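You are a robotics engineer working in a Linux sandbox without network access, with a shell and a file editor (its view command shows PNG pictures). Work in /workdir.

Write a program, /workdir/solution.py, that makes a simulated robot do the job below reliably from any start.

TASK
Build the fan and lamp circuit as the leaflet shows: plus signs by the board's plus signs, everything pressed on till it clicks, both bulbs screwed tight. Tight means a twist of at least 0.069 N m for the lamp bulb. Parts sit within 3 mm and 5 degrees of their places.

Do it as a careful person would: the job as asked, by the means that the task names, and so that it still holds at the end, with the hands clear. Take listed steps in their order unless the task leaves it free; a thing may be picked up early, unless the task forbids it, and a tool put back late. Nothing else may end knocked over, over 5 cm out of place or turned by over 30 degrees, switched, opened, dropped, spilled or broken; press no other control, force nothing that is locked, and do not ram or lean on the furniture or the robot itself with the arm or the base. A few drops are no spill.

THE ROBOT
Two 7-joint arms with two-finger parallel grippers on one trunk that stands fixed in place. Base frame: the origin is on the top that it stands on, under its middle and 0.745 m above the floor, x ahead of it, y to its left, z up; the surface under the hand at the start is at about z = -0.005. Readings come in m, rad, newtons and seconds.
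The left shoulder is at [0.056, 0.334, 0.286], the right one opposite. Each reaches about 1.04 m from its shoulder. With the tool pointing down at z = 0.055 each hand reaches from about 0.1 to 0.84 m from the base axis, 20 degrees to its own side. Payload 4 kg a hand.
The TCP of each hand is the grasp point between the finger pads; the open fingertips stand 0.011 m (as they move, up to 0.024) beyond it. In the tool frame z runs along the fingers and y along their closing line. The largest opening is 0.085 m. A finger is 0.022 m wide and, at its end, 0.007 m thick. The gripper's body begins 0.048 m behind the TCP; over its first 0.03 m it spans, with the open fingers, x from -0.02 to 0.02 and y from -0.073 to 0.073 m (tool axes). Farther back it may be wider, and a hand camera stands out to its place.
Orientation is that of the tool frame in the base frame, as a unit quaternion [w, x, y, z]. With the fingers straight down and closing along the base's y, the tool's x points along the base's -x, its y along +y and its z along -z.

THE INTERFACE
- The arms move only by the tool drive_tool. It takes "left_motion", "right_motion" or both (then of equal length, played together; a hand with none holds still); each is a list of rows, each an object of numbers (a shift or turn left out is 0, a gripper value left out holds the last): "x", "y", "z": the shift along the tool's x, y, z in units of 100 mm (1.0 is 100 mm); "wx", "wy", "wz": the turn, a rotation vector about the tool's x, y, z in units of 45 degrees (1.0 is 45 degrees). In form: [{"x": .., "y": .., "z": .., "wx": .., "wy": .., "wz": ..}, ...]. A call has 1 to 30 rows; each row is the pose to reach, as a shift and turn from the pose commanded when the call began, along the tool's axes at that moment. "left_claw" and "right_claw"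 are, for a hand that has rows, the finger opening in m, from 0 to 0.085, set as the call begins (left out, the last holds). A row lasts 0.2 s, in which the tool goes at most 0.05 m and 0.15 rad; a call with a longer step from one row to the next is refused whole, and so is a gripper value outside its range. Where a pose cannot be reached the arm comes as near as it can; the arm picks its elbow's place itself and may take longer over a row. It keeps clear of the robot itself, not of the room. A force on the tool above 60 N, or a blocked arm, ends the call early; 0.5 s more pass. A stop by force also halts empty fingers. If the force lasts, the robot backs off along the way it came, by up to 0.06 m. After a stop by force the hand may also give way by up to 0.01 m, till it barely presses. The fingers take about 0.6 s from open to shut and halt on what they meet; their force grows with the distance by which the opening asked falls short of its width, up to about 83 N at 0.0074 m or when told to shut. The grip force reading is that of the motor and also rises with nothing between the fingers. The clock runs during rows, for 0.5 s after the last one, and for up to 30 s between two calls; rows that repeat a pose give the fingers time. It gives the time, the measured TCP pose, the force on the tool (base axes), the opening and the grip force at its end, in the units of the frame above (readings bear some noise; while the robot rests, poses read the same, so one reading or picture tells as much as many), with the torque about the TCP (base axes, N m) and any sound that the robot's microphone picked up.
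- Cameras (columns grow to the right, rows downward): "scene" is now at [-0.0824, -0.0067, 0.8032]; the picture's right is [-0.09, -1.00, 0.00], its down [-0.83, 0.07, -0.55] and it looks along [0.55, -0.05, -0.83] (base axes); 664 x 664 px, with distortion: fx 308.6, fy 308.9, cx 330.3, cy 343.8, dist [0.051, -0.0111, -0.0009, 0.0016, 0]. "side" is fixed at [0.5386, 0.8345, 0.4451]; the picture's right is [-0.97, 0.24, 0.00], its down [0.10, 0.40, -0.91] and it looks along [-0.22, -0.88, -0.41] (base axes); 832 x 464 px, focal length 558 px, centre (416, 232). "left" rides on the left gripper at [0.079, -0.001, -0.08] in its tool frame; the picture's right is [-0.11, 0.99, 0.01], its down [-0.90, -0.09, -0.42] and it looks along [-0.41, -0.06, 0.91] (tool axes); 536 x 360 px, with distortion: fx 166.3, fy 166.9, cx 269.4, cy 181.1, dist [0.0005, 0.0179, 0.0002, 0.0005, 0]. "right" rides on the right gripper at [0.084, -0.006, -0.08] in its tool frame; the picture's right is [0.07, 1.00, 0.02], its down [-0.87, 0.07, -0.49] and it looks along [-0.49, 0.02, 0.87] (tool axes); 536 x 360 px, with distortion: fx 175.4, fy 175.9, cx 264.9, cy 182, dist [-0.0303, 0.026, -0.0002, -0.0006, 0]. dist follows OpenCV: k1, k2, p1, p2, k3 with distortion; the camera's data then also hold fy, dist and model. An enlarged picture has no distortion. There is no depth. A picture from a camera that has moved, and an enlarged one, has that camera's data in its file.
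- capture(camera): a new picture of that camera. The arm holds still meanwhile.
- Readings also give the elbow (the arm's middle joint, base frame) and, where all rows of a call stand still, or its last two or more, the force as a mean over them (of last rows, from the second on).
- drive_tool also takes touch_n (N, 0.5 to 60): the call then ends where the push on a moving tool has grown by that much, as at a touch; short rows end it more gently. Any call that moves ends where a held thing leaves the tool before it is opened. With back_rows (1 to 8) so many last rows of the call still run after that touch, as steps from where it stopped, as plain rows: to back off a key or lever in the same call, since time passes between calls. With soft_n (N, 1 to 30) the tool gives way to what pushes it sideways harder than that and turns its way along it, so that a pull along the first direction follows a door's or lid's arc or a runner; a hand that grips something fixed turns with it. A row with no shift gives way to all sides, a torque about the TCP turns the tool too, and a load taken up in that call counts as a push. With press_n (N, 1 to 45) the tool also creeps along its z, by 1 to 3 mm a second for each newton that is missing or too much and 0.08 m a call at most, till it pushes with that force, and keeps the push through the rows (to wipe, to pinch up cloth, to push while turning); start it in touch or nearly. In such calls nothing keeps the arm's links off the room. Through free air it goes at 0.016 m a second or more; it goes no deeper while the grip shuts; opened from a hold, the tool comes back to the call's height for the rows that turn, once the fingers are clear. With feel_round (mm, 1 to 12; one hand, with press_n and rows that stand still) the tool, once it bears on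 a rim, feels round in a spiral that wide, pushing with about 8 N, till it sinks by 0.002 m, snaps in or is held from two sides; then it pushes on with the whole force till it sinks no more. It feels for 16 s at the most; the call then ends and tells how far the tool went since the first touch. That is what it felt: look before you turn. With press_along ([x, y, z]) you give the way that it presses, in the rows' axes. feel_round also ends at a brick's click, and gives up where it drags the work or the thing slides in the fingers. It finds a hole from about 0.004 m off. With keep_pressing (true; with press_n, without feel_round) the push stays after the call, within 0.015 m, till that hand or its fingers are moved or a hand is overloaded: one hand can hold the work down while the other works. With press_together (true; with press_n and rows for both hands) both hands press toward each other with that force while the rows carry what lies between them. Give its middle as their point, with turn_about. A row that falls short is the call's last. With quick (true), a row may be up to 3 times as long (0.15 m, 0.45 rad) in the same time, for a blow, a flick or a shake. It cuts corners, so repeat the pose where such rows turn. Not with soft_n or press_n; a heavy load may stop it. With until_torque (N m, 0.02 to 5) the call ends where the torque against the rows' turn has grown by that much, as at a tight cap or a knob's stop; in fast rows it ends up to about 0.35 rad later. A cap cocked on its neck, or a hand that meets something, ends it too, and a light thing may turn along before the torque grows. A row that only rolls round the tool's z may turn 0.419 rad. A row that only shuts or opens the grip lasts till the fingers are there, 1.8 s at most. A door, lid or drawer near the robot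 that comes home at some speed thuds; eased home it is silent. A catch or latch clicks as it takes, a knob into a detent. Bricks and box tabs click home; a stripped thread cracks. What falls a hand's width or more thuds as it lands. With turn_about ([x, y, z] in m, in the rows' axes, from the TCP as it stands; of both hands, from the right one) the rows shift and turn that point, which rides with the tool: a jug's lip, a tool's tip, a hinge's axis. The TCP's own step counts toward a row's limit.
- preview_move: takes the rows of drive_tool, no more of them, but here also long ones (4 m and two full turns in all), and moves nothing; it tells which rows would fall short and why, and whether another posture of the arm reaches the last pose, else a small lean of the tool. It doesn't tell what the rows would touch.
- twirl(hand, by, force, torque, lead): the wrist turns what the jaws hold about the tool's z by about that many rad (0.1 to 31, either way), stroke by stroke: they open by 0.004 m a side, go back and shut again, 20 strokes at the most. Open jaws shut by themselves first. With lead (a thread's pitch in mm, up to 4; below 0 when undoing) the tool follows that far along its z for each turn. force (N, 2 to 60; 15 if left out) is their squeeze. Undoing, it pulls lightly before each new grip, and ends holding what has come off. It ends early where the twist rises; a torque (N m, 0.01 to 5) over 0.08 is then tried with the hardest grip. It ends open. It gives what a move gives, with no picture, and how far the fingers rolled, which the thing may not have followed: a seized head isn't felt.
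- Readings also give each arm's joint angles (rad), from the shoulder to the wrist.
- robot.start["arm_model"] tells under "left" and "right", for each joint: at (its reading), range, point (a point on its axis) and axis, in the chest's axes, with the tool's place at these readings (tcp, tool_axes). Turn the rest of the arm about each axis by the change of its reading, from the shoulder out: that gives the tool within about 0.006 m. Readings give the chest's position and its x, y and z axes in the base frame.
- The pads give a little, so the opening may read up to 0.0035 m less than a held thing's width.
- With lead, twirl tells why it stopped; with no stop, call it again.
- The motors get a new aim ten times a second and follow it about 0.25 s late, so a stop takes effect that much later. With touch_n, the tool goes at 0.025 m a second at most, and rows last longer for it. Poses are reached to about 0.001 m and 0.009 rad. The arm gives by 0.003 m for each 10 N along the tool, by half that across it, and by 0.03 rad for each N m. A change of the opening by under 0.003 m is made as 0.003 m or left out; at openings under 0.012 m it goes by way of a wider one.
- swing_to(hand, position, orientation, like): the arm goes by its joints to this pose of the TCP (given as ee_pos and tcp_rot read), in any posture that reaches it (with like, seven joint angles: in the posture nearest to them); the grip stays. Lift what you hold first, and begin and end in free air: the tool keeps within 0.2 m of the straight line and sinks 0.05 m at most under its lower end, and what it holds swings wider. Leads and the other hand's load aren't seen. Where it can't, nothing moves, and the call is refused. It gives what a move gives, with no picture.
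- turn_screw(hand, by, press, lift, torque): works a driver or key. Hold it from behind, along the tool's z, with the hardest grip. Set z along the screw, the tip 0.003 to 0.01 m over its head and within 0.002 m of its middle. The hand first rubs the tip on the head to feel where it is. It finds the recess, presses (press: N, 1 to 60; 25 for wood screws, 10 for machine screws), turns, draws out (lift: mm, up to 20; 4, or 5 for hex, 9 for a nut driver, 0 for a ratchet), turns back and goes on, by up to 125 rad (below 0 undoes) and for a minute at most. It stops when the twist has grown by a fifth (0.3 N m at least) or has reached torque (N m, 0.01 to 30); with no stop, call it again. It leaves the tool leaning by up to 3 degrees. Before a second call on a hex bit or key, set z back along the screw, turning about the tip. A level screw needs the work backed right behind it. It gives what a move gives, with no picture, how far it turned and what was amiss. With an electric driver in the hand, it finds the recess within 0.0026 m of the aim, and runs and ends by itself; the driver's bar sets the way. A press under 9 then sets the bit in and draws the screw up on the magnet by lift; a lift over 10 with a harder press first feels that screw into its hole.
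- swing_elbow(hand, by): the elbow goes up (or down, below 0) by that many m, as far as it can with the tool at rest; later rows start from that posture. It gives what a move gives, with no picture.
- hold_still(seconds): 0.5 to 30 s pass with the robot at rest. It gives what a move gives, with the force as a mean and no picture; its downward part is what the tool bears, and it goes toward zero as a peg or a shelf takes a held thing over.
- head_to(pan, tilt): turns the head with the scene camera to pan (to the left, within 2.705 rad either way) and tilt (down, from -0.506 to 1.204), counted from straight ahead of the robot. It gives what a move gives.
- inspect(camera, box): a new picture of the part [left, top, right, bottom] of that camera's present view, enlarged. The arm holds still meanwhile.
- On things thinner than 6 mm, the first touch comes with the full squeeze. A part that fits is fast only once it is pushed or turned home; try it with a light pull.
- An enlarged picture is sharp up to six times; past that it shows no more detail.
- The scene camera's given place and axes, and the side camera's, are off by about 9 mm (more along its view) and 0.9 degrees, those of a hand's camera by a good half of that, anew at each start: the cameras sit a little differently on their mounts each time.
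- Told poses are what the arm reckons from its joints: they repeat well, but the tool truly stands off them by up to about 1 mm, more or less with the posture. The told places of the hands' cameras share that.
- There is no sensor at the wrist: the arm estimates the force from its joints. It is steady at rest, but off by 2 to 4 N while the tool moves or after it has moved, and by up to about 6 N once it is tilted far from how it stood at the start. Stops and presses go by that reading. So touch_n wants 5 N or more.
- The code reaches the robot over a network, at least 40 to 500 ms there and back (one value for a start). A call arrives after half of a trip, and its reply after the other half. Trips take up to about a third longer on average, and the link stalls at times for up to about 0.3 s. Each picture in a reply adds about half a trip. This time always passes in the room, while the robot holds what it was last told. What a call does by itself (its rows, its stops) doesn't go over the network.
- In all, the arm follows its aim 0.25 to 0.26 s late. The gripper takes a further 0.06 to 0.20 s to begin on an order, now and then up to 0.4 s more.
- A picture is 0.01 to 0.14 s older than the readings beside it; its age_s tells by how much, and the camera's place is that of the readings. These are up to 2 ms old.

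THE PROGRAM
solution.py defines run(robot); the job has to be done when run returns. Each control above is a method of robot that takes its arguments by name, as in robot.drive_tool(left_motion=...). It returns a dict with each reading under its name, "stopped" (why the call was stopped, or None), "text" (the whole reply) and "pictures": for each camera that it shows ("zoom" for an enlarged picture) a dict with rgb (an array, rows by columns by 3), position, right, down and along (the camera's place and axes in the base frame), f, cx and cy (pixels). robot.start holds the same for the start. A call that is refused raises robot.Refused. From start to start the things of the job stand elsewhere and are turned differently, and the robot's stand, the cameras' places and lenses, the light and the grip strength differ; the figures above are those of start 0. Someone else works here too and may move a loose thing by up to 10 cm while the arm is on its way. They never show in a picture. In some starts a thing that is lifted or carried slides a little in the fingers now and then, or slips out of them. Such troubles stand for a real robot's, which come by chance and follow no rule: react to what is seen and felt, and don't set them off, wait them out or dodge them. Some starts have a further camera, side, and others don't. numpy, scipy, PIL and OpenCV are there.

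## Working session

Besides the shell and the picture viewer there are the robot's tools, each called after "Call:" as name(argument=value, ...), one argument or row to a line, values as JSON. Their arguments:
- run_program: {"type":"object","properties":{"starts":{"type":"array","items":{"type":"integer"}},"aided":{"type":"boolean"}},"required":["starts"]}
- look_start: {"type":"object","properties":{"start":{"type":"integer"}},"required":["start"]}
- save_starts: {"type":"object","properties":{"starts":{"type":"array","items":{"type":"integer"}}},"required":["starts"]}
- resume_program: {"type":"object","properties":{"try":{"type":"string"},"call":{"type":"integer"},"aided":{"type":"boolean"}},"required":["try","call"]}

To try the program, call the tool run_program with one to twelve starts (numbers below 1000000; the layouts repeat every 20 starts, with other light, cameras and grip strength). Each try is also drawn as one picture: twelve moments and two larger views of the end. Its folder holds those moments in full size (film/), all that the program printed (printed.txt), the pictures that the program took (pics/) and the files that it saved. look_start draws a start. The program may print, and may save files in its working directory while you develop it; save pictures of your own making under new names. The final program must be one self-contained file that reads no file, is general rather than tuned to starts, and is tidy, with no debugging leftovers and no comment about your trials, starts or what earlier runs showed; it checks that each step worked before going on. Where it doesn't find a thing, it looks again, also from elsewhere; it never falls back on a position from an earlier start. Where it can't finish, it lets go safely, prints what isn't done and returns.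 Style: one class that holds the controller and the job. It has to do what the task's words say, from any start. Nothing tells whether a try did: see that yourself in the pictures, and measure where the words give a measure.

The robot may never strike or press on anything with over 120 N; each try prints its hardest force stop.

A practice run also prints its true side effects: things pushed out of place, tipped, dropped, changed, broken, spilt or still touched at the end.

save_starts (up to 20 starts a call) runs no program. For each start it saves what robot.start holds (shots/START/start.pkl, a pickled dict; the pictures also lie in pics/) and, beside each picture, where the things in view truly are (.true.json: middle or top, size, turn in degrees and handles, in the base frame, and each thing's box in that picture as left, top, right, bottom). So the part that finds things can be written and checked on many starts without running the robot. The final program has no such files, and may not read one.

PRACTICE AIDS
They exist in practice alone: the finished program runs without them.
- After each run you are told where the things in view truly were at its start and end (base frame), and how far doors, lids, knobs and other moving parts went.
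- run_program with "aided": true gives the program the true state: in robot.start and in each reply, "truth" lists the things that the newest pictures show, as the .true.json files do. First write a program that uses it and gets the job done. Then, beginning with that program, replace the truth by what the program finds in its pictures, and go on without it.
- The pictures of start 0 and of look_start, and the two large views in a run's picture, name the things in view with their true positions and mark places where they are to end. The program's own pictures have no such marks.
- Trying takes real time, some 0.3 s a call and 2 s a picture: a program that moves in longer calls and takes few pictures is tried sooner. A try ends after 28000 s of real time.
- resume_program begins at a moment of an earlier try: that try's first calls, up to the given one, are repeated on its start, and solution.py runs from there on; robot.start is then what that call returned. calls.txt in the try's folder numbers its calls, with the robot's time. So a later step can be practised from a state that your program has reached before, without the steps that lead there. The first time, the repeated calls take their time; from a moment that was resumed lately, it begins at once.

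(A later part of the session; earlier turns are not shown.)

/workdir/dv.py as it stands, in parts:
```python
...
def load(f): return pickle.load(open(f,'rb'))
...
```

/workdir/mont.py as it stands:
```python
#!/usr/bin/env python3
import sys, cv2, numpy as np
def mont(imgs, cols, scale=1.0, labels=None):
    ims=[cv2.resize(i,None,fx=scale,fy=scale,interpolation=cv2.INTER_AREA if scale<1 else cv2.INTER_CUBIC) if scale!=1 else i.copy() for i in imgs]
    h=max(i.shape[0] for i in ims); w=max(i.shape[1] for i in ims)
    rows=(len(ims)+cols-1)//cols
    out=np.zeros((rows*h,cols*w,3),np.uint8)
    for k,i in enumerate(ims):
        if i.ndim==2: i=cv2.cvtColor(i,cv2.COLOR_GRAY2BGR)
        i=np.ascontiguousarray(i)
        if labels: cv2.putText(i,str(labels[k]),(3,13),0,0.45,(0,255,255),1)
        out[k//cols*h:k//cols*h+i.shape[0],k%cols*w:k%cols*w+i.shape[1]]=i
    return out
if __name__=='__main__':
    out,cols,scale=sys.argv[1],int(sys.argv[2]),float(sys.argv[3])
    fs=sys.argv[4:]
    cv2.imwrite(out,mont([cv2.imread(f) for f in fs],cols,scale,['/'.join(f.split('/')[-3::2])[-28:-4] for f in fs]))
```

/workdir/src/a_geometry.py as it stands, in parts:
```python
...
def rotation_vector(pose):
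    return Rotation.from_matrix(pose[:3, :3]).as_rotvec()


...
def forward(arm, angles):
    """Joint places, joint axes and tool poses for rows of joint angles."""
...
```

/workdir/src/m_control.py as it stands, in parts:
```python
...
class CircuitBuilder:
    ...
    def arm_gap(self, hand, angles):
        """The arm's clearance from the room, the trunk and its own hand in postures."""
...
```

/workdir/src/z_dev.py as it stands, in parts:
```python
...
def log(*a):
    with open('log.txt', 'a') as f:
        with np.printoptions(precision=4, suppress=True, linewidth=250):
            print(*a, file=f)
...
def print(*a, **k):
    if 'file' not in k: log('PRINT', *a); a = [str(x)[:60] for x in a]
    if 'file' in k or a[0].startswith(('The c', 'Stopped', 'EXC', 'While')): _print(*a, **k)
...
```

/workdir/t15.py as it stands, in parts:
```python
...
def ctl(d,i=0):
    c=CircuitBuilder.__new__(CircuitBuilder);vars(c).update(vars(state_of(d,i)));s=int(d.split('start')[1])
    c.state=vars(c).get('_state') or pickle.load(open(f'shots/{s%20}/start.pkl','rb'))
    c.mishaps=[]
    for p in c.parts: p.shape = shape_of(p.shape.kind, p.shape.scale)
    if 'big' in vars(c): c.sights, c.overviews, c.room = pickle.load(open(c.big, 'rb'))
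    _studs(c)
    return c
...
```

```bash
cd /workdir && cat src/a_geometry.py
```

```text
"""Builds the fan and lamp circuit with two arms, guided by the hand cameras.

The board's printed pattern gives the scale of the kit and calibrates both cameras. Parts are
found by colour and measured by fitting their shapes. A part that lies on its side, or that no
single grasp can take to its place, is first set down upright on a free spot and gripped anew.
"""
import heapq
import re
from functools import lru_cache, partial
from itertools import islice, product
from types import SimpleNamespace as Record

import cv2
import numpy as np
from numpy.linalg import inv, norm
from scipy import ndimage
from scipy.optimize import least_squares
from scipy.spatial import ConvexHull
from scipy.spatial.transform import Rotation

MM = 0.001
DEG = np.pi / 180
HANDS = ("left", "right")
OTHER = {"left": "right", "right": "left"}
X, Y, Z = np.eye(3)
DOWN = np.diag([-1.0, 1.0, -1.0, 1.0])


# ---------------------------------------------------------------- poses


def pose_of(rotation, position):
    pose = np.eye(4)
    pose[:3, :3], pose[:3, 3] = rotation, position
    return pose


def shift(vector):
    return pose_of(np.eye(3), vector)


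def turn(vector):
    return pose_of(cv2.Rodrigues(np.array(vector, float))[0], 0.0)


def turn_about(pose, vector):
    """A pose turned on the spot, about base axes."""
    return pose_of(turn(vector)[:3, :3] @ pose[:3, :3], pose[:3, 3])


def nudge(step):
    """The pose made of a shift (first three numbers) and a rotation vector (last three)."""
    return shift(step[:3]) @ turn(step[3:6])


def rotation_vector(pose):
    return Rotation.from_matrix(pose[:3, :3]).as_rotvec()


def apply(pose, points):
    return np.asarray(points) @ pose[:3, :3].T + pose[:3, 3]


def unit(vectors):
    return vectors / np.maximum(norm(vectors, axis=-1, keepdims=True), 1e-12)


def heading(vector):
    return np.arctan2(vector[1], vector[0])


def first(items):
    return items[0]


def shortfall(value, wanted):
    """A penalty that is 0 from the wanted value on and 1 at zero."""
    return np.maximum(1 - value / wanted, 0) ** 2


def box_gap(points, pose, half):
    """Signed distance from a box, given by the pose of its middle and its half sizes."""
    beyond = np.abs((points - pose[:3, 3]) @ pose[:3, :3]) - half
    return norm(np.maximum(beyond, 0), axis=-1) + np.minimum(beyond.max(-1), 0)


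def rod(start, end, radius, count):
    """Balls (x, y, z, radius) in a row."""
    return np.c_[np.linspace(start, end, count), np.full(count, radius)]


def carried(tools, balls):
    """The middles of tool-frame balls at each of several tool poses."""
    return balls[:, :3] @ tools[:, :3, :3].transpose(0, 2, 1) + tools[:, None, :3, 3]


def ball_gap(points, balls):
    """Distance from the nearest of some balls."""
    flat = points.reshape(-1, 3)
    square = (flat**2).sum(1)[:, None] + (balls[:, :3] ** 2).sum(1) - 2 * flat @ balls[:, :3].T
    return (np.sqrt(np.maximum(square, 0)) - balls[:, 3]).min(1).reshape(points.shape[:-1])


def balls_apart(balls, others):
    return (ball_gap(balls[:, :3], others) - balls[:, 3]).min()


# ---------------------------------------------------------------- the robot's shape

MAST = np.vstack([
    [[0, 0, 0.02, 0.066], [-0.11, 0, 0.82, 0.1]],
    rod([-0.09, -0.013, 0.098], [0.066, -0.013, 0.098], 0.023, 7),
    rod([-0.09, 0.013, 0.098], [0.066, 0.013, 0.098], 0.023, 7),
    rod([0, 0, 0.1], [-0.14, 0, 0.72], 0.032, 16),
])
UPPER_ARM = (np.linspace(0.17, 1, 6), [0.06, 0.06, 0.06, 0.06, 0.06, 0.072])
FOREARM = (np.linspace(0.2, 1, 5), [0.058, 0.052, 0.048, 0.05, 0.06])
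WRIST = (np.array([0.2, 0.36]), [0.048, 0.044])
ARM_RADII = np.r_[UPPER_ARM[1], FOREARM[1], WRIST[1]]
JOINT_WEIGHTS = np.array([1, 1, 1, 1, 0.7, 0.8, 0.5])
WIDEST = 0.085
ABOVE_FINGERS = 14 * DEG  # a hand camera's free view is centred this far above its axis
LOW_THINGS = 0.07  # the board with its parts is no higher than this
PARKING = ((0.3, 0.37), (0.2, 0.42), (0.2, 0.6))  # distances from the shoulder, and heights


def make_arm(model, chest):
    """The arm's joints and tool in the base frame, with all readings at zero."""
    motion, points, axes = shift(chest), [], []
    for point, axis, angle in zip(np.array(model["point"]), unit(np.array(model["axis"])), model["at"]):
        points.append(apply(motion, point))
        axes.append(np.round(motion[:3, :3] @ axis))
        motion = motion @ shift(point) @ turn(-angle * axis) @ shift(-point)
    tool = motion @ pose_of(np.transpose(model["tool_axes"]), model["tcp"])
    tool[:3, :3] = np.round(tool[:3, :3])
    shoulder = np.r_[points[0][:2], points[1][2]]
    return Record(
        points=np.array(points), axes=np.array(axes), tool=tool, limits=np.array(model["range"]),
        shoulder=shoulder, lengths=np.diff([points[1][2], points[3][2], points[5][2], tool[2, 3]]),
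        column=np.vstack([rod(shoulder * [1, 1, 0.05], shoulder * [1, 1, 0.8], 0.052, 7),
                          np.r_[shoulder, 0.072]]))


def forward(arm, angles):
    """Joint places, joint axes and tool poses for rows of joint angles."""
    angles = np.atleast_2d(angles)
    frame = np.tile(np.eye(3), (len(angles), 1, 1))
    place = np.tile(arm.points[0], (len(angles), 1))
    places, axes = [], []
    links = np.diff(np.vstack([arm.points, arm.tool[:3, 3]]), axis=0)
    for axis, link, angle in zip(arm.axes, links, angles.T[:, :, None, None]):
        places.append(place)
        axes.append(frame @ axis)
        skew = np.array([[0, -axis[2], axis[1]], [axis[2], 0, -axis[0]], [-axis[1], axis[0], 0]])
        frame = frame @ (np.eye(3) + np.sin(angle) * skew + (1 - np.cos(angle)) * (skew @ skew))
        place = place + frame @ link
    tools = np.tile(np.eye(4), (len(angles), 1, 1))
    tools[:, :3, :3], tools[:, :3, 3] = frame @ arm.tool[:3, :3], place
    return np.stack(places, 1), np.stack(axes, 1), tools


def converge(arm, angles, tool, rounds=3):
    """Moves each row of joint angles the shortest way to a tool pose; also gives what is missed."""
    angles = np.atleast_2d(angles)
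    for remaining in range(rounds, -1, -1):
        places, axes, tools = forward(arm, angles)
        twist = Rotation.from_matrix(tool[:3, :3] @ tools[:, :3, :3].transpose(0, 2, 1)).as_rotvec()
        error = np.c_[tool[:3, 3] - tools[:, :3, 3], 0.3 * twist]
        if remaining:
            rates = np.concatenate([np.cross(axes, tools[:, None, :3, 3] - places), 0.3 * axes], 2)
            gram = rates.transpose(0, 2, 1) @ rates + 2e-5 * np.eye(6)
            angles = angles + (rates @ np.linalg.solve(gram, error[..., None]))[..., 0]
    return angles, norm(error, axis=1)


def ball_joint_angles(frames):
    """Both sets of z-y-z angles that give some rotations."""
    first = np.arctan2(frames[:, 1, 2], frames[:, 0, 2])
    middle = np.arccos(np.clip(frames[:, 2, 2], -1, 1))
    last = np.arctan2(frames[:, 2, 1], -frames[:, 2, 0])
    return np.c_[first, middle, last], np.c_[first + np.pi, -middle, last + np.pi]


def elbow_bend(arm, tools):
    """The elbow angle that tool poses call for."""
    upper, fore, hand = arm.lengths
    span = norm(tools[..., :3, 3] - hand * tools[..., :3, 2] - arm.shoulder, axis=-1)
    return np.arccos(np.clip((span**2 - upper**2 - fore**2) / (2 * upper * fore), -1, 1))


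def in_reach(arm, tools):
    bend = elbow_bend(arm, tools)
    return (bend > 0.42) & (bend < arm.limits[3, 1] - 0.035)


def limit_room(arm, angles):
    return np.minimum(angles - arm.limits[:, 0], arm.limits[:, 1] - angles)


def postures(arm, tool):
    """Joint angles that reach a tool pose, with the elbow at places round its circle."""
    if not in_reach(arm, tool):
        return np.zeros((0, 7))
    upper, fore, hand = arm.lengths
    bend = elbow_bend(arm, tool)
    reach = tool[:3, 3] - hand * tool[:3, 2] - arm.shoulder
    along = unit(reach)
    across = unit(np.cross(along, Z))
    swivel = np.arange(-105, 106, 15)[:, None] * DEG
    lift = np.arctan2(fore * np.sin(bend), upper + fore * np.cos(bend))
    outward = np.cos(swivel) * np.cross(across, along) + np.sin(swivel) * across
    bone = np.cos(lift) * along + np.sin(lift) * outward
    hinge = np.cross(outward, along)
    elbow = np.stack([np.cross(hinge, bone), hinge, bone], 2)
    wrist = (elbow @ turn(bend * Y)[:3, :3]).transpose(0, 2, 1) @ tool[:3, :3] @ arm.tool[:3, :3].T
    angles = np.vstack([np.c_[first, np.full(len(swivel), bend), last]
                        for first in ball_joint_angles(elbow) for last in ball_joint_angles(wrist)])
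    angles = (angles + np.pi) % (2 * np.pi) - np.pi
    unwound = np.abs(angles[:, 0] + angles[:, 2]) <= np.pi
    angles, missed = converge(arm, angles * arm.axes.sum(1), tool, 2)
    return angles[unwound & (missed < MM) & (limit_room(arm, angles).min(1) > 0.03)]


def swing_cost(start, goal):
    return 0.25 * (np.abs(goal - start) * JOINT_WEIGHTS).sum(-1)


def joint_line(start, goal, step=0.05):
    return np.linspace(start, goal, int((np.abs(goal - start) * np.sqrt(JOINT_WEIGHTS)).max() / step) + 2)


def shortest_path(nodes, joins):
    """A short way through postures from the first to the second, by steps that pass a test; else None."""
    lengths = norm((nodes[:, None] - nodes) * JOINT_WEIGHTS, axis=2)
    queue, parents = [(0.0, 0.0, 0, 0)], {}
    while queue and 1 not in parents:
        _, length, node, parent = heapq.heappop(queue)
        if node not in parents and (node == 0 or joins(nodes[parent], nodes[node])):
            parents[node] = parent
            for step in {1, *np.argsort(lengths[node])[:25]}:
                so_far = length + 0.3 + lengths[node, step]
                heapq.heappush(queue, (so_far + 1.5 * lengths[step, 1], so_far, step, node))
    path = [1]
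    while parents.get(path[0], path[0]) != path[0]:
        path.insert(0, parents[path[0]])
    return list(nodes[path]) if path[0] == 0 else None


def nearly_straight(track):
    """Whether a track keeps near the line between its ends, as one swing must."""
    off = norm(track - np.linspace(track[0], track[-1], len(track)), axis=1).max()
    return off < 0.15 and track[:, 2].min() > track[[0, -1], 2].min() - 0.035


def arm_points(places, tools):
    """The middles of the balls (radii: ARM_RADII) that stand for an arm."""
    joints = [places[:, 1], places[:, 3], places[:, 5], tools[:, :3, 3]]
    return np.concatenate([start[:, None] + link[0][:, None] * (end - start)[:, None] for start, end, link
                           in zip(joints, joints[1:], (UPPER_ARM, FOREARM, WRIST))], 1)


def fingertip(opening):
    """How far the fingertips stand beyond the TCP."""
    return np.sqrt((57.15 * MM) ** 2 - (opening / 2 - 5.2 * MM) ** 2) - 32.7 * MM


def gripper_balls(opening, camera):
    """Balls that stand for the fingers, the gripper's body and its cameras, in the tool frame."""
    tip, half = fingertip(opening) / MM, opening / 2 / MM
    side = [[x, half + 3.5, tip - 3.5, 4] for x in (-7.5, 0, 7.5)]
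    side += [[x, half + 6.5, tip - back, 7.5] for x in (-5, 5) for back in (12, 22, 32)]
    side += [[x, half + out, tip - back, 10] for x in (-6, 6) for out, back in ((8, 44), (23, 50))]
    side += [[x, half / 2 + 10, tip - 68, 13] for x in (-9, 9)]
    side += [[0, half / 2 + 43, tip - 73, 15], [0, 61, tip - 97, 15], [0, 20, -72, 24],
             [-42, 10, -94, 18], [52, 26, -150, 27]]
    middle = [[0, 0, -65, 24], [0, 0, -118, 42], [0, 0, -155, 42], [-42, 0, -110, 22], [52, 0, -116, 15],
              [55, 0, -150, 24], [*(camera / MM - 20 * Z), 24]]
    return np.vstack([side, np.multiply(side, [1, -1, 1, 1]), middle]) * MM
```

```bash
cd /workdir && cat > t34.py <<'E'
import glob, numpy as np
np.set_printoptions(precision=2, suppress=True, linewidth=200)
rows=[]
for f in sorted(glob.glob('runs/0[12]*/joints.txt')):
    for l in open(f):
        n,name,h,a,like,b,dt=eval(l)
        if like is not None: rows.append((f[5:17],n,h,np.array(a),np.array(like),np.array(b),dt))
print(len(rows))
dq=np.array([np.abs(r[4]-r[5]).max() for r in rows]); big=np.array([np.abs(r[4]-r[3]).max() for r in rows])
print(np.histogram(dq,[0,.05,.1,.2,.3,.5,1,10]))
print('moves over pi', (big>np.pi).sum(), 'over 2.5', (big>2.5).sum(), 'over 2', (big>2).sum(), 'over 1.5', (big>1.5).sum())
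for r,d in zip(rows,dq):
    if d>0.35: print(r[0],r[1],r[2][0],'dt %.1f'%r[6],'ask',r[4]-r[3],'miss',r[5]-r[4])
E
python3 t34.py; python3 -c "
import pickle,numpy as np
s=pickle.load(open('shots/0/start.pkl','rb'))
print(np.array(s['arm_model']['right']['range']).T)"
```

```text
3774
(array([2885,  708,  151,   15,    4,    8,    3]), array([ 0.  ,  0.05,  0.1 ,  0.2 ,  0.3 ,  0.5 ,  1.  , 10.  ]))
moves over pi 218 over 2.5 297 over 2 452 over 1.5 883
020_start126 183 r dt 1.8 ask [ 0.63  0.45 -0.62 -0.34  0.39 -0.09 -0.53] miss [-0.36 -0.32  0.49  0.26 -0.28  0.04  0.37]
020_start127 154 r dt 3.6 ask [-0.06  0.13  0.65 -0.05  0.1   0.08 -0.32] miss [ 0.49  0.29 -0.36 -0.01  0.65  0.08 -0.63]
020_start127 155 r dt 1.8 ask [-0.58 -0.27  0.53  0.07 -0.19 -0.    0.63] miss [ 0.5   0.17 -0.27 -0.01  0.44  0.27 -0.5 ]
020_start127 156 r dt 1.7 ask [-0.79 -0.31  0.53  0.04 -0.54 -0.27  0.82] miss [ 0.55  0.11 -0.39 -0.01  0.5   0.27 -0.6 ]
020_start127 157 r dt 1.2 ask [-0.84 -0.24  0.66  0.05 -0.59 -0.27  0.91] miss [ 0.74  0.08 -0.69 -0.02  0.67  0.39 -0.86]
021_start123 737 l dt 13.2 ask [ 0.73 -0.22  1.34 -0.61  0.22  0.43  0.62] miss [ 0.39  0.23 -0.22 -0.01  0.41  0.07 -0.49]
022_start139 299 r dt 1.6 ask [-0.35 -0.08 -0.09  0.09  0.03  0.06  1.25] miss [ 0.35  0.08  0.09 -0.08 -0.02 -0.06 -1.18]
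022_start139 307 r dt 2.3 ask [-0.32 -0.22 -0.19  0.09 -0.24 -0.27  1.09] miss [ 0.32  0.21  0.18 -0.08  0.22  0.24 -1.01]
025_start144 854 r dt 1.5 ask [ 1.06  0.05 -0.2  -0.5   0.06  0.37 -0.12] miss [-0.95 -0.05  0.17  0.45 -0.05 -0.33  0.1 ]
025_start145 135 r dt 15.0 ask [-1.66 -0.02  0.    0.02  0.02 -0.01  0.08] miss [ 0.75 -0.02  0.75  0.02  0.01  0.   -0.01]
025_start145 380 l dt 3.4 ask [-0.09 -0.21  0.03  0.04  0.15  0.31 -1.59] miss [-0.03  0.01 -0.07  0.06 -0.14 -0.27  0.81]
025_start147 207 r dt 2.4 ask [ 0.1   0.06  0.05  0.08  0.04 -0.14  1.21] miss [-0.07 -0.03 -0.04 -0.05 -0.02  0.09 -0.77]
025_start150 120 r dt 2.9 ask [ 0.78  0.03  0.05  0.28  0.13 -0.27 -0.42] miss [-0.44  0.01 -0.44 -0.01  0.01 -0.   -0.01]
025_start150 488 r dt 1.6 ask [-0.1  -0.08 -0.05 -0.08 -0.03  0.06 -0.53] miss [ 0.07  0.06  0.03  0.06  0.03 -0.04  0.43]
025_start150 571 r dt 5.5 ask [-0.07  0.28 -0.18 -0.05  0.28  0.42 -3.24] miss [-0.56 -0.1  -0.22 -0.32 -0.84 -0.58  2.5 ]
[[-3.05433 -2.19911 -3.05433  0.03491 -3.05433 -2.04204 -3.05433]
 [ 3.05433  2.19911  3.05433  2.53073  3.05433  2.04204  3.05433]]
```

```bash
cd /workdir && cat lib.py t15.py | head -80
```

```text
import glob as _g
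_s=''.join(open(_f).read() for _f in sorted(_g.glob('/workdir/src/[a-y]_*.py')));open('/workdir/tmp/all.py','w').write(_s);exec(compile(_s,'/workdir/tmp/all.py','exec'))
import dv, pickle, json, glob, time
from mont import mont
def as_view(p,**k):
    rgb=p['rgb']
    if 'dist' in p:
        K=np.array([[p['f'],0,p['cx']],[0,p['fy'],p['cy']],[0,0,1]]);K2=K.copy();K2[1,1]=p['f']
        rgb=cv2.undistort(rgb,K,np.array(p['dist'],float),None,K2)
    return Record(rgb=rgb,pose=dv.campose(p),f=p['f'],centre=np.array([p['cx'],p['cy']]),hidden=np.zeros(rgb.shape[:2],np.uint8),**k)
def truth(s):
    T={}
    for ss in (s%20,s%20+20):
        for f in glob.glob(f'/workdir/shots/{ss}/pics/*.true.json'):
            for t in json.load(open(f))['things']:
                if not any(u['name']==t['name'] and norm(np.subtract(u['centre'],t['centre']))<0.015 for u in T.values()): T[len(T)]=t
    return list(T.values())
def load_view(f):
    d=pickle.load(open(f,'rb'));d['rgb']=cv2.imdecode(d['rgb'],-1);d['hidden']=cv2.imdecode(d['hidden'],-1);return Record(**d)
def views_of(d): return [load_view(f) for f in sorted(glob.glob(d+'/v[0-9]*.pkl'))]
def bgr(v,g=0.7): return dv.gam(v.rgb[...,::-1],g).copy()
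def last_run(s): return sorted(glob.glob(f'/workdir/runs/*_start{s}'))[-1]
def state_of(d,i=0): return Record(**pickle.load(open(sorted(glob.glob(d+'/s[0-9]*.pkl'))[i],'rb')))
def vw(d,n): return load_view(f'{d}/v{n:04d}.pkl')
def kind_of(s,t):
    if 'lamp' not in t['name']: return t['name'].replace(' block','')
    o=[u for u in truth(s) if u['name']==t['name']]
    i=int(np.argmin([norm(np.subtract(u['centre'][:2],t['centre'][:2])) for u in o]))
    return ('red','green')[i]+(' lamp' if 'block' in t['name'] else ' bulb')
def crop(v,p,size=0.085,n=160,ms=(),g=0.8):
    u=project(v,p);k=v.f/((p-v.pose[:3,3])@v.pose[:3,2])*size/n
    im=cv2.warpAffine(bgr(v,g),np.array([[k,0,u[0]-n/2*k],[0,k,u[1]-n/2*k]]),(n,n),flags=cv2.WARP_INVERSE_MAP|cv2.INTER_CUBIC)
    for m in ms:
        for q in (project(v,apply(m.pose,sketch(m.shape,m.pose,v,2*MM).edges[:,0]))-u)/k+n/2:
            x,y=np.round(q).astype(int)
            if 0<=x<n and 0<=y<n: im[y,x]=(255,255,0)
    return im
def zooms(s):
    d=sorted(glob.glob(f'/workdir/runs/012_start{s}'))[-1];c=state_of(d,-1);W=[i[1] for i in c.index if i[0]=='wide']
    V=[vw(d,n) for n in W[:20]]+[vw(d,n-1) for n in W[8:20]]
    pal={h:read_palette([v for v in V if v.hand==h],c.board) for h in HANDS};c.palettes=pal
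    for i in c.index:
        if i[0]=='zoom':
            v=vw(d,i[1]);v.pose=v.tool@c.mounts[v.hand];v.palette=pal[v.hand];p=np.array(i[2]['centre'])
            if sample(v.hidden,project(v,p+np.array([[[0,0,0],[.02,0,0],[-.02,0,0],[0,.02,0],[0,-.02,0]]])),1).any():continue
            yield c,v,kind_of(s,i[2]),i[2]
from lib import *
import sys
def ctl(d,i=0):
    c=CircuitBuilder.__new__(CircuitBuilder);vars(c).update(vars(state_of(d,i)));s=int(d.split('start')[1])
    c.state=vars(c).get('_state') or pickle.load(open(f'shots/{s%20}/start.pkl','rb'))
    c.mishaps=[]
    for p in c.parts: p.shape = shape_of(p.shape.kind, p.shape.scale)
    if 'big' in vars(c): c.sights, c.overviews, c.room = pickle.load(open(c.big, 'rb'))
    _studs(c)
    return c
def _studs(c):
    studs = np.array([[side * STUD_SPACING / 2, 0, STUD_HEIGHT / 2] for side in (-1, 1)]) * c.board.scale
    studs = np.vstack([apply(c.board.pose @ slot_frame(slot, c.board.scale), studs) for slot in SLOTS])
    c.room.studs = np.c_[studs, np.full(len(studs), STUD_HEIGHT / 2 * c.board.scale)]

def goal(c,k,n): return c.board.pose@slot_frame(n,c.board.scale)@shift(HEIGHTS.get(k,BLOCK_HEIGHTS)[1]*c.board.scale*Z)
def sim(d):
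    c=ctl(d);out=[];T0=time.time()
    for k,n in STEPS:
        G=goal(c,k,n);p=min([p for p in c.loose_parts() if p.shape.kind==k],key=lambda p:norm(p.pose[:3,3]-G[:3,3]));t=''
        for _ in range(4):
            try:a,b,fin=c.plan(p,G)
            except RuntimeError as e: a=None;t+='UNREACH'
            if not a: t+='FAIL';break
            t+='%s%d/%d%s%s'%(a.hand[0].upper(),round(lean_of(a.tool)/DEG),round(lean_of(b.tool)/DEG),'e'*bool(a.grasp.cost),'*'*int(min(a.opening,b.opening)-a.grasp.width<0.01));p.pose=b.pose
            if fin:break
            t+='>'
        p.pose=G;p.slot=n
        if t[1:]!='0/0':out.append(k[:7]+':'+t)
    print(d[-3:],'%.0fs'%(time.time()-T0),' '.join(out),flush=True)
if __name__=='__main__':
    for d in sys.argv[1:]: sim(d)
def at_call(c,d,n):
    from numpy import array
```

```bash
cd /workdir && sed -n 30,60p t15.py; cat t33.py; cat > t35.py <<'E'
from t15 import *
np.set_printoptions(precision=3, suppress=True, linewidth=200)
d='runs/025_start150'; c=ctl(d,-4); arm=c.arms['right']
a=np.array([-0.234, 0.756, -0.798, 2.033, 1.497, 1.253, 0.627]); g=np.array([-0.3034, 1.0312, -0.9743, 1.9839, 1.7735, 1.668, -2.6113]); s=np.array([-0.859, 0.927, -1.192, 1.665, 0.932, 1.089, -0.11])
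Ta,Tg,Ts=forward(arm,[a,g,s])[2]
ra=rotation_vector(inv(Ta)@Tg); rs=rotation_vector(inv(Ta)@Ts)
print(ra,norm(ra),rs,norm(rs), Ta[:3,3],Tg[:3,3],Ts[:3,3])
print(Ta[:3,2],Tg[:3,2],Ts[:3,2])
print(c.room.walls)
print(c.arm_gap('right',np.array([a,g,s])))
print(forward(arm,[a,g,s])[0][:,3])
E
python3 t35.py; grep -n "#571" -B0 runs/025_start150/calls.txt | head; sed -n 571,573p runs/025_start150/calls.txt | cut -c1-500
```

```text
    print(d[-3:],'%.0fs'%(time.time()-T0),' '.join(out),flush=True)
if __name__=='__main__':
    for d in sys.argv[1:]: sim(d)
def at_call(c,d,n):
    from numpy import array
    for l in open(d+'/joints.txt'):
        j=eval(l)
        if j[0]<=n:
            h=j[2];T=forward(c.arms[h],j[5])[2][0];c.state[h+'_joint angles']=j[5];c.state[h+'_ee_pos']=T[:3,3];c.state[h+'_tcp_rot']=np.roll(Rotation.from_matrix(T[:3,:3]).as_quat(),1)
from t15 import *
import re,ast
rows=[]
for d in sorted(glob.glob('runs/020_*')+glob.glob('runs/022_*')):
    c=CircuitBuilder.__new__(CircuitBuilder);vars(c).update(vars(state_of(d,0)));c.state=c._state
    J=[ast.literal_eval(l) for l in open(d+'/joints.txt')]
    def other(n,h):
        o=[j[5] for j in J if j[0]<n and j[2]==OTHER[h] and j[1]!='hold_still']
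        return np.array(o[-1]) if o else None
    def gaps(h,q,o):
        A=c.arm_balls(h,q,.04);B=c.arm_balls(OTHER[h],o,.04);out=[]
        for b in (B,c.arms[OTHER[h]].column,MAST):
            D=norm(A[:,None,:3]-b[:,:3],axis=2)-A[:,None,3]-b[:,3];i,j=np.unravel_index(D.argmin(),D.shape);out.append((round(D.min()*1000),int(i),int(j)))
        return out
    for l in open(d+'/log.txt'):
        if 'REFUSED' in l:
            n=int(l.split()[0][1:]);h=l.split()[2];a,b=[np.array(re.findall(r'-?\d+\.?\d*',x),float) for x in re.findall(r'\[(.*?)\]',l)]
            if abs(a[6]-b[6])<3.1: print(d[-3:],n,h[0],'dq',np.abs(a-b).max().round(2),forward(c.arms[h],b)[2][0,:3,3].round(2),gaps(h,b,other(n,h)),'from',[g[0] for g in gaps(h,a,other(n,h))])
    for j in J:
        if j[1] in('swing_to','drive_tool') and other(j[0],j[2]) is not None: rows.append((j[1],d[-3:],j[0],j[2],gaps(j[2],np.array(j[5]),other(j[0],j[2]))))
for nm in('swing_to','drive_tool'):
  for k in range(3):
    print(nm,k,[(r[1],r[2],r[4][k]) for r in sorted([r for r in rows if r[0]==nm],key=lambda r:r[4][k][0])[:10]])
[ 0.327  0.03  -3.108] 3.1251458141383766 [0.527 0.657 1.628] 1.8323419152863478 [ 0.536 -0.393  0.135] [ 0.572 -0.425  0.13 ] [ 0.554 -0.412  0.131]
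[ 0.356 -0.582 -0.731] [ 0.41  -0.709 -0.574] [ 0.112  0.053 -0.992]
[(array([ 0.087, -0.996,  0.   ]), np.float64(0.660254464362041)), (array([0.996, 0.087, 0.   ]), np.float64(0.734835833145998))]
[ 0.157  0.11  -0.021]
[[ 0.336 -0.403  0.595]
 [ 0.399 -0.445  0.507]
 [ 0.27  -0.588  0.543]]
571 1219.7 s swing_to
572 1223.7 s swing_to
573 1225.4 s drive_tool
```

```bash
cd /workdir && cat >> t34.py <<'E'
import matplotlib
E
cat > t36.py <<'E'
import glob, numpy as np, cv2, re
rows=[]
for f in sorted(glob.glob('runs/02*/joints.txt')):
    prev=None
    for l in open(f):
        n,name,h,a,like,b,dt=eval(l)
        if like is not None: rows.append((f[5:17],n,h,np.array(a),np.array(like),np.array(b),dt,prev==('swing_to',h,n-1)))
        prev=(name,h,n)
im=np.full((700,1000,3),255,np.uint8)
for t in range(0,21,2): cv2.line(im,(0,690-t*33),(1000,690-t*33),(220,220,220)); cv2.putText(im,str(t),(0,690-t*33),0,.4,(0,0,0))
for x in range(7): cv2.line(im,(20+x*150,0),(20+x*150,700),(220,220,220))
for r in rows:
    d=np.abs(r[4]-r[3]); j=d.argmax()
    cv2.circle(im,(int(20+d.max()*150),int(690-r[6]*33)),2,(0,0,255) if r[7] else (200,150,100),-1)
cv2.imwrite('tmp/a.png',im)
R=[]
for f in sorted(glob.glob('runs/02*/log.txt')):
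    for l in open(f):
        if 'REFUSED' in l:
            a,b=[np.array(re.findall(r'-?\d+\.?\d*',x),float) for x in re.findall(r'\[(.*?)\]',l)]
            R.append((a,b,l.split('REFUSED')[1].split('[')[0]))
np.set_printoptions(precision=2, suppress=True, linewidth=200)
print(len(R), set(r[2] for r in R))
for a,b,_ in R[:60]: print(a,b-a)
E
python3 t36.py
```

```text
98 {' it found no way there; nothing moved '}
[ 0.86  0.79 -0.06  1.24  0.04  1.12  2.25] [ 0.17 -0.   -0.31  0.23 -0.38 -0.25 -3.75]
[ 0.95  0.79 -0.22  1.35 -0.15  1.    0.33] [ 0.09 -0.   -0.15  0.12 -0.19 -0.12 -1.83]
[ 0.99  0.79 -0.29  1.41 -0.25  0.93 -0.57] [ 0.04  0.   -0.07  0.05 -0.09 -0.06 -0.92]
[ 1.03  0.79 -0.31  1.44 -0.32  0.91 -1.06] [ 0.01  0.   -0.05  0.03 -0.03 -0.03 -0.43]
[ 1.03  0.79 -0.34  1.45 -0.33  0.89 -1.28] [ 0.    0.   -0.02  0.01 -0.02 -0.01 -0.21]
[ 1.04  0.78 -0.35  1.47 -0.35  0.87 -1.42] [-0.    0.   -0.02 -0.    0.01  0.   -0.08]
[ 1.04  0.78 -0.35  1.47 -0.35  0.87 -1.42] [-0.    0.   -0.02 -0.    0.01  0.   -0.08]
[ 1.04  0.78 -0.35  1.47 -0.35  0.87 -1.42] [-0.    0.   -0.01 -0.    0.    0.   -0.04]
[ 0.56  0.56  0.52  2.31  0.    1.09 -2.77] [ 0.09  0.03 -0.05 -0.08  0.79 -0.34  3.42]
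[0.17 0.59 0.   2.03 0.95 0.97 0.63] [ 0.4   0.17  0.39  0.   -0.06 -0.06 -3.2 ]
[0.42 0.72 0.   1.81 0.83 1.18 0.6 ] [ 0.03  0.04  0.   -0.03 -0.01  0.04 -3.17]
[ 1.    0.87 -0.34  1.52  1.61  0.71 -1.95] [-0.01  0.08  0.02 -0.15  0.01 -0.04  3.22]
[ 1.97 -1.43  1.52  1.77  0.67  1.53 -1.63] [-0.72  2.14 -0.25  0.07 -0.66 -0.57  0.01]
[-1.45 -0.71 -0.8   1.49  0.46  1.44 -2.56] [-1.15 -0.54  1.06  0.14 -0.39 -0.01  1.26]
[-1.53 -0.8  -0.53  1.55  0.7   1.71 -2.43] [-1.07 -0.44  0.8   0.08 -0.64 -0.27  1.13]
[ 0.25  0.21 -0.41  2.32 -1.81 -1.01  0.01] [ 0.04  0.07  0.1  -0.17  1.46  1.42  0.05]
[-0.02  0.42  0.56  2.4  -1.65  0.76 -0.65] [ 0.19 -0.05 -0.19 -0.31  0.03 -0.76  0.69]
[ 0.33  0.59 -0.02  2.05  0.86  1.02  0.56] [ 0.4   0.17  0.4  -0.03 -0.11 -0.04 -3.13]
[-1.64  0.7  -0.35  1.83 -0.59  0.99 -0.85] [-0.38  0.11 -0.02  0.05 -0.31 -0.06  3.31]
[ 1.34  1.47  1.74  0.8  -1.97  1.15  0.56] [-0.02 -0.06 -0.07 -0.27  0.56 -0.16  1.61]
[ 1.16  1.2   0.96  0.54 -1.45  0.99  1.62] [ 0.23  0.18  0.1  -0.04  0.9  -0.24  0.86]
[ 1.06  0.87 -0.04  1.36  1.08  0.6   1.55] [ 0.12  0.03  0.04  0.16  0.72 -0.06 -3.79]
[ 0.17 -0.38  0.55  1.73  0.2   1.73 -1.97] [-0.09 -0.4  -0.19 -0.49 -0.61  0.11  1.13]
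[ 0.75  1.02 -0.62  1.12  0.88  0.6   2.63] [ 0.17  0.05  0.01  0.25 -1.89 -1.14 -1.34]
[ 0.83  1.04 -0.62  1.25  0.04  0.03  1.86] [ 0.09  0.02  0.01  0.13 -1.05 -0.57 -0.57]
[ 1.26  0.61  2.11  1.71 -0.52  1.75 -0.72] [-0.64 -0.57 -1.76  0.01  0.43 -0.21  2.82]
[ 1.17  0.42  0.77  1.18 -0.23  1.54  2.12] [ 0.29  0.59 -0.17 -0.29 -0.45 -0.11 -0.09]
[ 1.33  0.73  0.72  1.02 -0.48  1.5   2.08] [ 0.13  0.29 -0.12 -0.14 -0.2  -0.07 -0.06]
[ 1.36  0.86  0.57  0.95 -0.51  1.45  2.02] [ 0.11  0.16  0.03 -0.07 -0.17 -0.02  0.  ]
[ 1.36  0.86  0.57  0.95 -0.51  1.45  2.02] [ 0.08  0.11  0.05 -0.04 -0.13 -0.01  0.01]
[ 1.36  0.86  0.57  0.95 -0.51  1.45  2.02] [ 0.06  0.06  0.06 -0.02 -0.09  0.    0.02]
[ 1.36  0.86  0.57  0.95 -0.51  1.45  2.02] [ 0.08 -0.3   0.02  0.   -0.2  -0.04 -1.03]
[ 1.42  0.7   0.6   0.95 -0.63  1.44  1.48] [ 0.03 -0.14 -0.02  0.   -0.08 -0.03 -0.49]
[ 1.42  0.7   0.6   0.95 -0.63  1.44  1.48] [ 0.01 -0.08 -0.02  0.   -0.04 -0.02 -0.28]
[ 1.39  0.65  0.52  0.95 -0.61  1.41  1.32] [ 0.05 -0.09  0.07  0.   -0.11  0.   -0.33]
[ 1.39  0.65  0.52  0.95 -0.61  1.41  1.32] [ 0.04 -0.05  0.06  0.   -0.08  0.01 -0.19]
[ 1.39  0.65  0.52  0.95 -0.61  1.41  1.32] [ 0.04 -0.03  0.06  0.   -0.07  0.01 -0.13]
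[ 1.39  0.65  0.52  0.95 -0.61  1.41  1.32] [ 0.03 -0.01  0.06  0.   -0.05  0.01 -0.06]
[ 1.58  1.03  0.63  0.98 -0.54  1.58 -0.5 ] [-0.11 -0.01 -0.03 -0.1  -0.14 -0.15 -0.62]
[ 1.52  1.03  0.63  0.92 -0.63  1.51 -0.83] [-0.05 -0.01 -0.03 -0.04 -0.05 -0.07 -0.28]
[ 1.49  1.02  0.61  0.9  -0.64  1.47 -0.98] [-0.02 -0.   -0.   -0.02 -0.04 -0.04 -0.14]
[ 1.49  1.02  0.61  0.9  -0.64  1.47 -0.98] [-0.01 -0.    0.   -0.01 -0.02 -0.02 -0.07]
[-1.12 -0.46 -0.81  1.53 -0.21  1.58 -2.72] [0.6  0.1  0.22 0.17 0.01 0.16 0.02]
[-1.12 -0.46 -0.81  1.53 -0.21  1.58 -2.72] [0.32 0.05 0.12 0.09 0.01 0.09 0.01]
[-0.95 -0.44 -0.74  1.59 -0.22  1.63 -2.7 ] [0.43 0.08 0.15 0.11 0.02 0.11 0.  ]
[-0.95 -0.44 -0.74  1.59 -0.22  1.63 -2.7 ] [ 0.24  0.05  0.08  0.06  0.02  0.06 -0.  ]
[-0.95 -0.44 -0.74  1.59 -0.22  1.63 -2.7 ] [ 0.15  0.03  0.05  0.04  0.01  0.04 -0.01]
[-0.95 -0.44 -0.74  1.59 -0.22  1.63 -2.7 ] [ 0.1   0.03  0.03  0.02  0.01  0.03 -0.01]
[-0.95 -0.44 -0.74  1.59 -0.22  1.63 -2.7 ] [ 0.06  0.02  0.01  0.01  0.01  0.01 -0.01]
[ 1.73  0.92  0.85  1.04 -0.46  1.36  0.09] [-0.27  0.1  -0.25 -0.16 -0.22  0.08  1.93]
[ 1.61  0.98  0.78  0.96 -0.6   1.41  1.08] [-0.15  0.04 -0.17 -0.08 -0.07  0.03  0.95]
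[ 1.51  0.98  0.61  0.92 -0.57  1.4   1.52] [-0.05  0.03 -0.01 -0.04 -0.1   0.03  0.5 ]
[ 1.51  0.98  0.61  0.92 -0.57  1.4   1.52] [-0.02  0.02  0.02 -0.02 -0.08  0.03  0.3 ]
[ 1.49  0.99  0.6   0.91 -0.6   1.41  1.67] [-0.03  0.03  0.01 -0.03 -0.08  0.03  0.36]
[ 1.49  0.99  0.6   0.91 -0.6   1.41  1.67] [-0.01  0.02  0.02 -0.02 -0.06  0.02  0.22]
[ 1.49  0.99  0.6   0.91 -0.6   1.41  1.67] [ 0.    0.02  0.03 -0.01 -0.06  0.02  0.15]
[ 1.48  1.    0.58  0.9  -0.59  1.41  1.73] [-0.02  0.02  0.03 -0.02 -0.09  0.03  0.3 ]
[ 1.48  1.    0.58  0.9  -0.59  1.41  1.73] [ 0.    0.01  0.05 -0.01 -0.07  0.02  0.16]
[ 1.48  1.    0.58  0.9  -0.59  1.41  1.73] [ 0.01  0.01  0.05 -0.   -0.06  0.02  0.09]
[-1.6  -0.31 -1.24  1.52 -0.29  1.72 -2.68] [ 0.37  0.01 -0.09  0.14  0.01 -0.16 -0.02]
```

View /workdir/tmp/a.png

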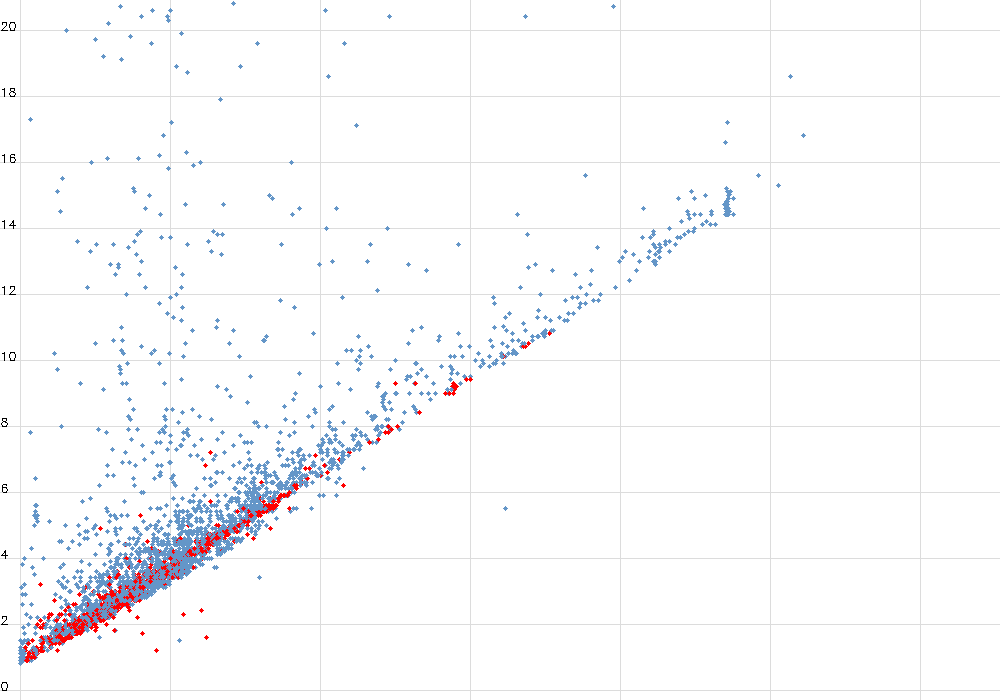

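```bash
cd /workdir && cat ed.py; grep -n -E "#(39[0-9]|40[0-9]|41[0-9]) " runs/025_start147/log.txt | grep -v picture | cut -c1-330 | sed -n 1,24p; echo; for d in runs/02[245]_*; do grep -A1 "feel_round\|press_n=45" $d/log.txt | grep swing | sed -E 's/.*F=\[([^]]*)\].*/\1/' ; done | awk -F, '{printf "%s ", $3}' | fold -w 200 | head
```

```text
def sub(name,a,b,n=1):
    import glob
    p=glob.glob(f'/workdir/src/{name}_*.py')[0];s=open(p).read();assert s.count(a)>=1,(name,a[:60]);assert n==0 or s.count(a)==n,(name,a[:60],s.count(a));open(p,'w').write(s.replace(a,b))
def between(name,a,b,new):
    import glob
    p=glob.glob(f'/workdir/src/{name}_*.py')[0];s=open(p).read();i=s.index(a);j=s.index(b,i) if b else len(s);open(p,'w').write(s[:i]+new+s[j:])
479:  #390 t=732.6 drive R claw=0.0 d=[0.0,0.0,0.0] n=1 p=[0.2385,0.3153,0.0239] F=[-1.6,-2.2,-1.4] w=0.0213 g=30.9
480:  #391 t=734.4 drive R d=[0.1,-0.2,-112.6] n=6 p=[0.2387,0.3146,0.137] F=[1.1,-2.4,-1.3] w=0.0213 g=31.0
481:  #392 t=738.1 swing R dq=0.005 p=[0.4022,-0.0904,0.1477] F=[-0.3,-1.8,-0.8] w=0.0213 g=30.5
483:  #393 t=739.3 drive R d=[0.0,-0.0,81.8] n=3 p=[0.4015,-0.0898,0.0658] F=[0.1,-1.4,0.0] w=0.0213 g=30.4
484:  #394 t=740.3 drive R d=[0.0,-0.0,17.0] n=2 p=[0.4007,-0.0904,0.0487] F=[-1.4,-2.6,-1.2] w=0.0213 g=30.9
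485:  #395 t=742.7 drive R touch_n=6 d=[-0.0,-0.0,20.6] n=11 p=[0.4014,-0.0901,0.0386] F=[-2.3,-3.1,0.7] w=0.0213 g=30.7 STOP stopped in row 9 (right hand): touch
487:  #396 t=745.5 drive R press_n=45 soft_n=4 d=[0.0,0.0,0.0] n=11 p=[0.4022,-0.0899,0.0338] F=[-5.9,-6.0,45.0] w=0.0207 g=30.7 | heard: snap
488:  #397 t=746.4 swing R dq=0.002 p=[0.4021,-0.0899,0.0339] F=[-1.4,-2.1,1.4] w=0.0207 g=30.6 | heard: pop
489:  #398 t=747.4 drive R claw=0.0367 d=[0.0,0.0,0.0] n=1 p=[0.402,-0.0899,0.0337] F=[-1.4,-1.9,0.5] w=0.0372 g=0.0 | heard: snap
490:  #399 t=749.2 drive R d=[0.0,0.0,-102.8] n=6 p=[0.4019,-0.0898,0.1365] F=[-1.0,-1.9,-0.8] w=0.0372 g=0.0
495:  #401 t=759.3 swing R dq=0.066 p=[0.4016,-0.0901,0.1476] F=[-1.0,-1.6,-0.9] w=0.0372 g=0.1
500:  #404 t=761.0 drive R claw=0.0367 d=[0.0,0.0,79.0] n=3 p=[0.4017,-0.0902,0.0679] F=[-0.9,-0.9,-1.8] w=0.0372 g=0.2
503:  #406 t=763.1 drive R touch_n=10 d=[-0.0,-0.0,31.0] n=2 p=[0.4009,-0.09,0.0372] F=[0.5,-2.5,-1.5] w=0.0372 g=0.1
504:  #407 t=764.3 drive R claw=0.0 d=[0.0,0.0,0.0] n=1 p=[0.4017,-0.09,0.0385] F=[-1.3,0.7,-1.4] w=0.0213 g=30.7
505:  #408 t=765.9 drive R d=[0.0,-0.2,-98.0] n=5 p=[0.4009,-0.0902,0.1358] F=[-0.3,-1.2,-1.7] w=0.0213 g=30.6 | heard: pop
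506:  #409 t=766.8 swing R dq=0.052 p=[0.4016,-0.0897,0.1483] F=[0.2,-1.7,-1.0] w=0.0213 g=31.0
508:  #410 t=768.0 drive R d=[0.2,0.0,80.8] n=3 p=[0.4013,-0.0901,0.0672] F=[-0.4,-1.1,-1.7] w=0.0213 g=30.8
509:  #411 t=769.0 drive R d=[0.0,0.0,17.0] n=2 p=[0.4021,-0.0898,0.0497] F=[-0.8,-3.7,-0.3] w=0.0213 g=31.0
510:  #412 t=771.5 drive R touch_n=6 d=[-0.0,0.0,20.6] n=11 p=[0.4017,-0.0901,0.0385] F=[1.8,-2.0,-1.7] w=0.0213 g=31.3 STOP stopped in row 9 (right hand): touch | heard: snap
512:  #413 t=772.5 drive R claw=0.0367 d=[0.0,0.0,0.0] n=1 p=[0.4018,-0.0899,0.0398] F=[-0.9,-2.3,-2.2] w=0.0372 g=0.0
513:  #414 t=774.1 drive R d=[0.0,0.0,-96.7] n=5 p=[0.4013,-0.0902,0.1364] F=[-2.2,-2.8,-1.9] w=0.0372 g=0.1
516:  #416 t=775.5 hold_ R seconds=0.5 p=[0.4009,-0.09,0.1358] F=[-2.8,-2.9,-1.1] w=0.0372 g=0.1
519:  #417 t=780.1 swing R dq=0.048 p=[0.2596,-0.33,0.42] F=[0.0,-3.2,-2.1] w=0.0372 g=0.0
520:  #418 t=786.0 swing L dq=0.031 p=[0.3594,0.0977,0.3102] F=[1.3,-1.8,0.6] w=0.0372 g=0.0

2.2 1.7 1.0 1.0 3.0 2.4 1.4 -0.5 1.2 2.3 2.2 1.9 0.6 0.9 2.0 0.3 1.4 2.5 0.9 1.9 0.4 -0.6 0.5 -1.1 2.5 3.7 1.4 -1.3 2.0 -0.1 -0.6 0.5 0.1 1.2 1.7 -1.7 0.5 1.1 0.8 -0.3 -0.3 -2.2 
```

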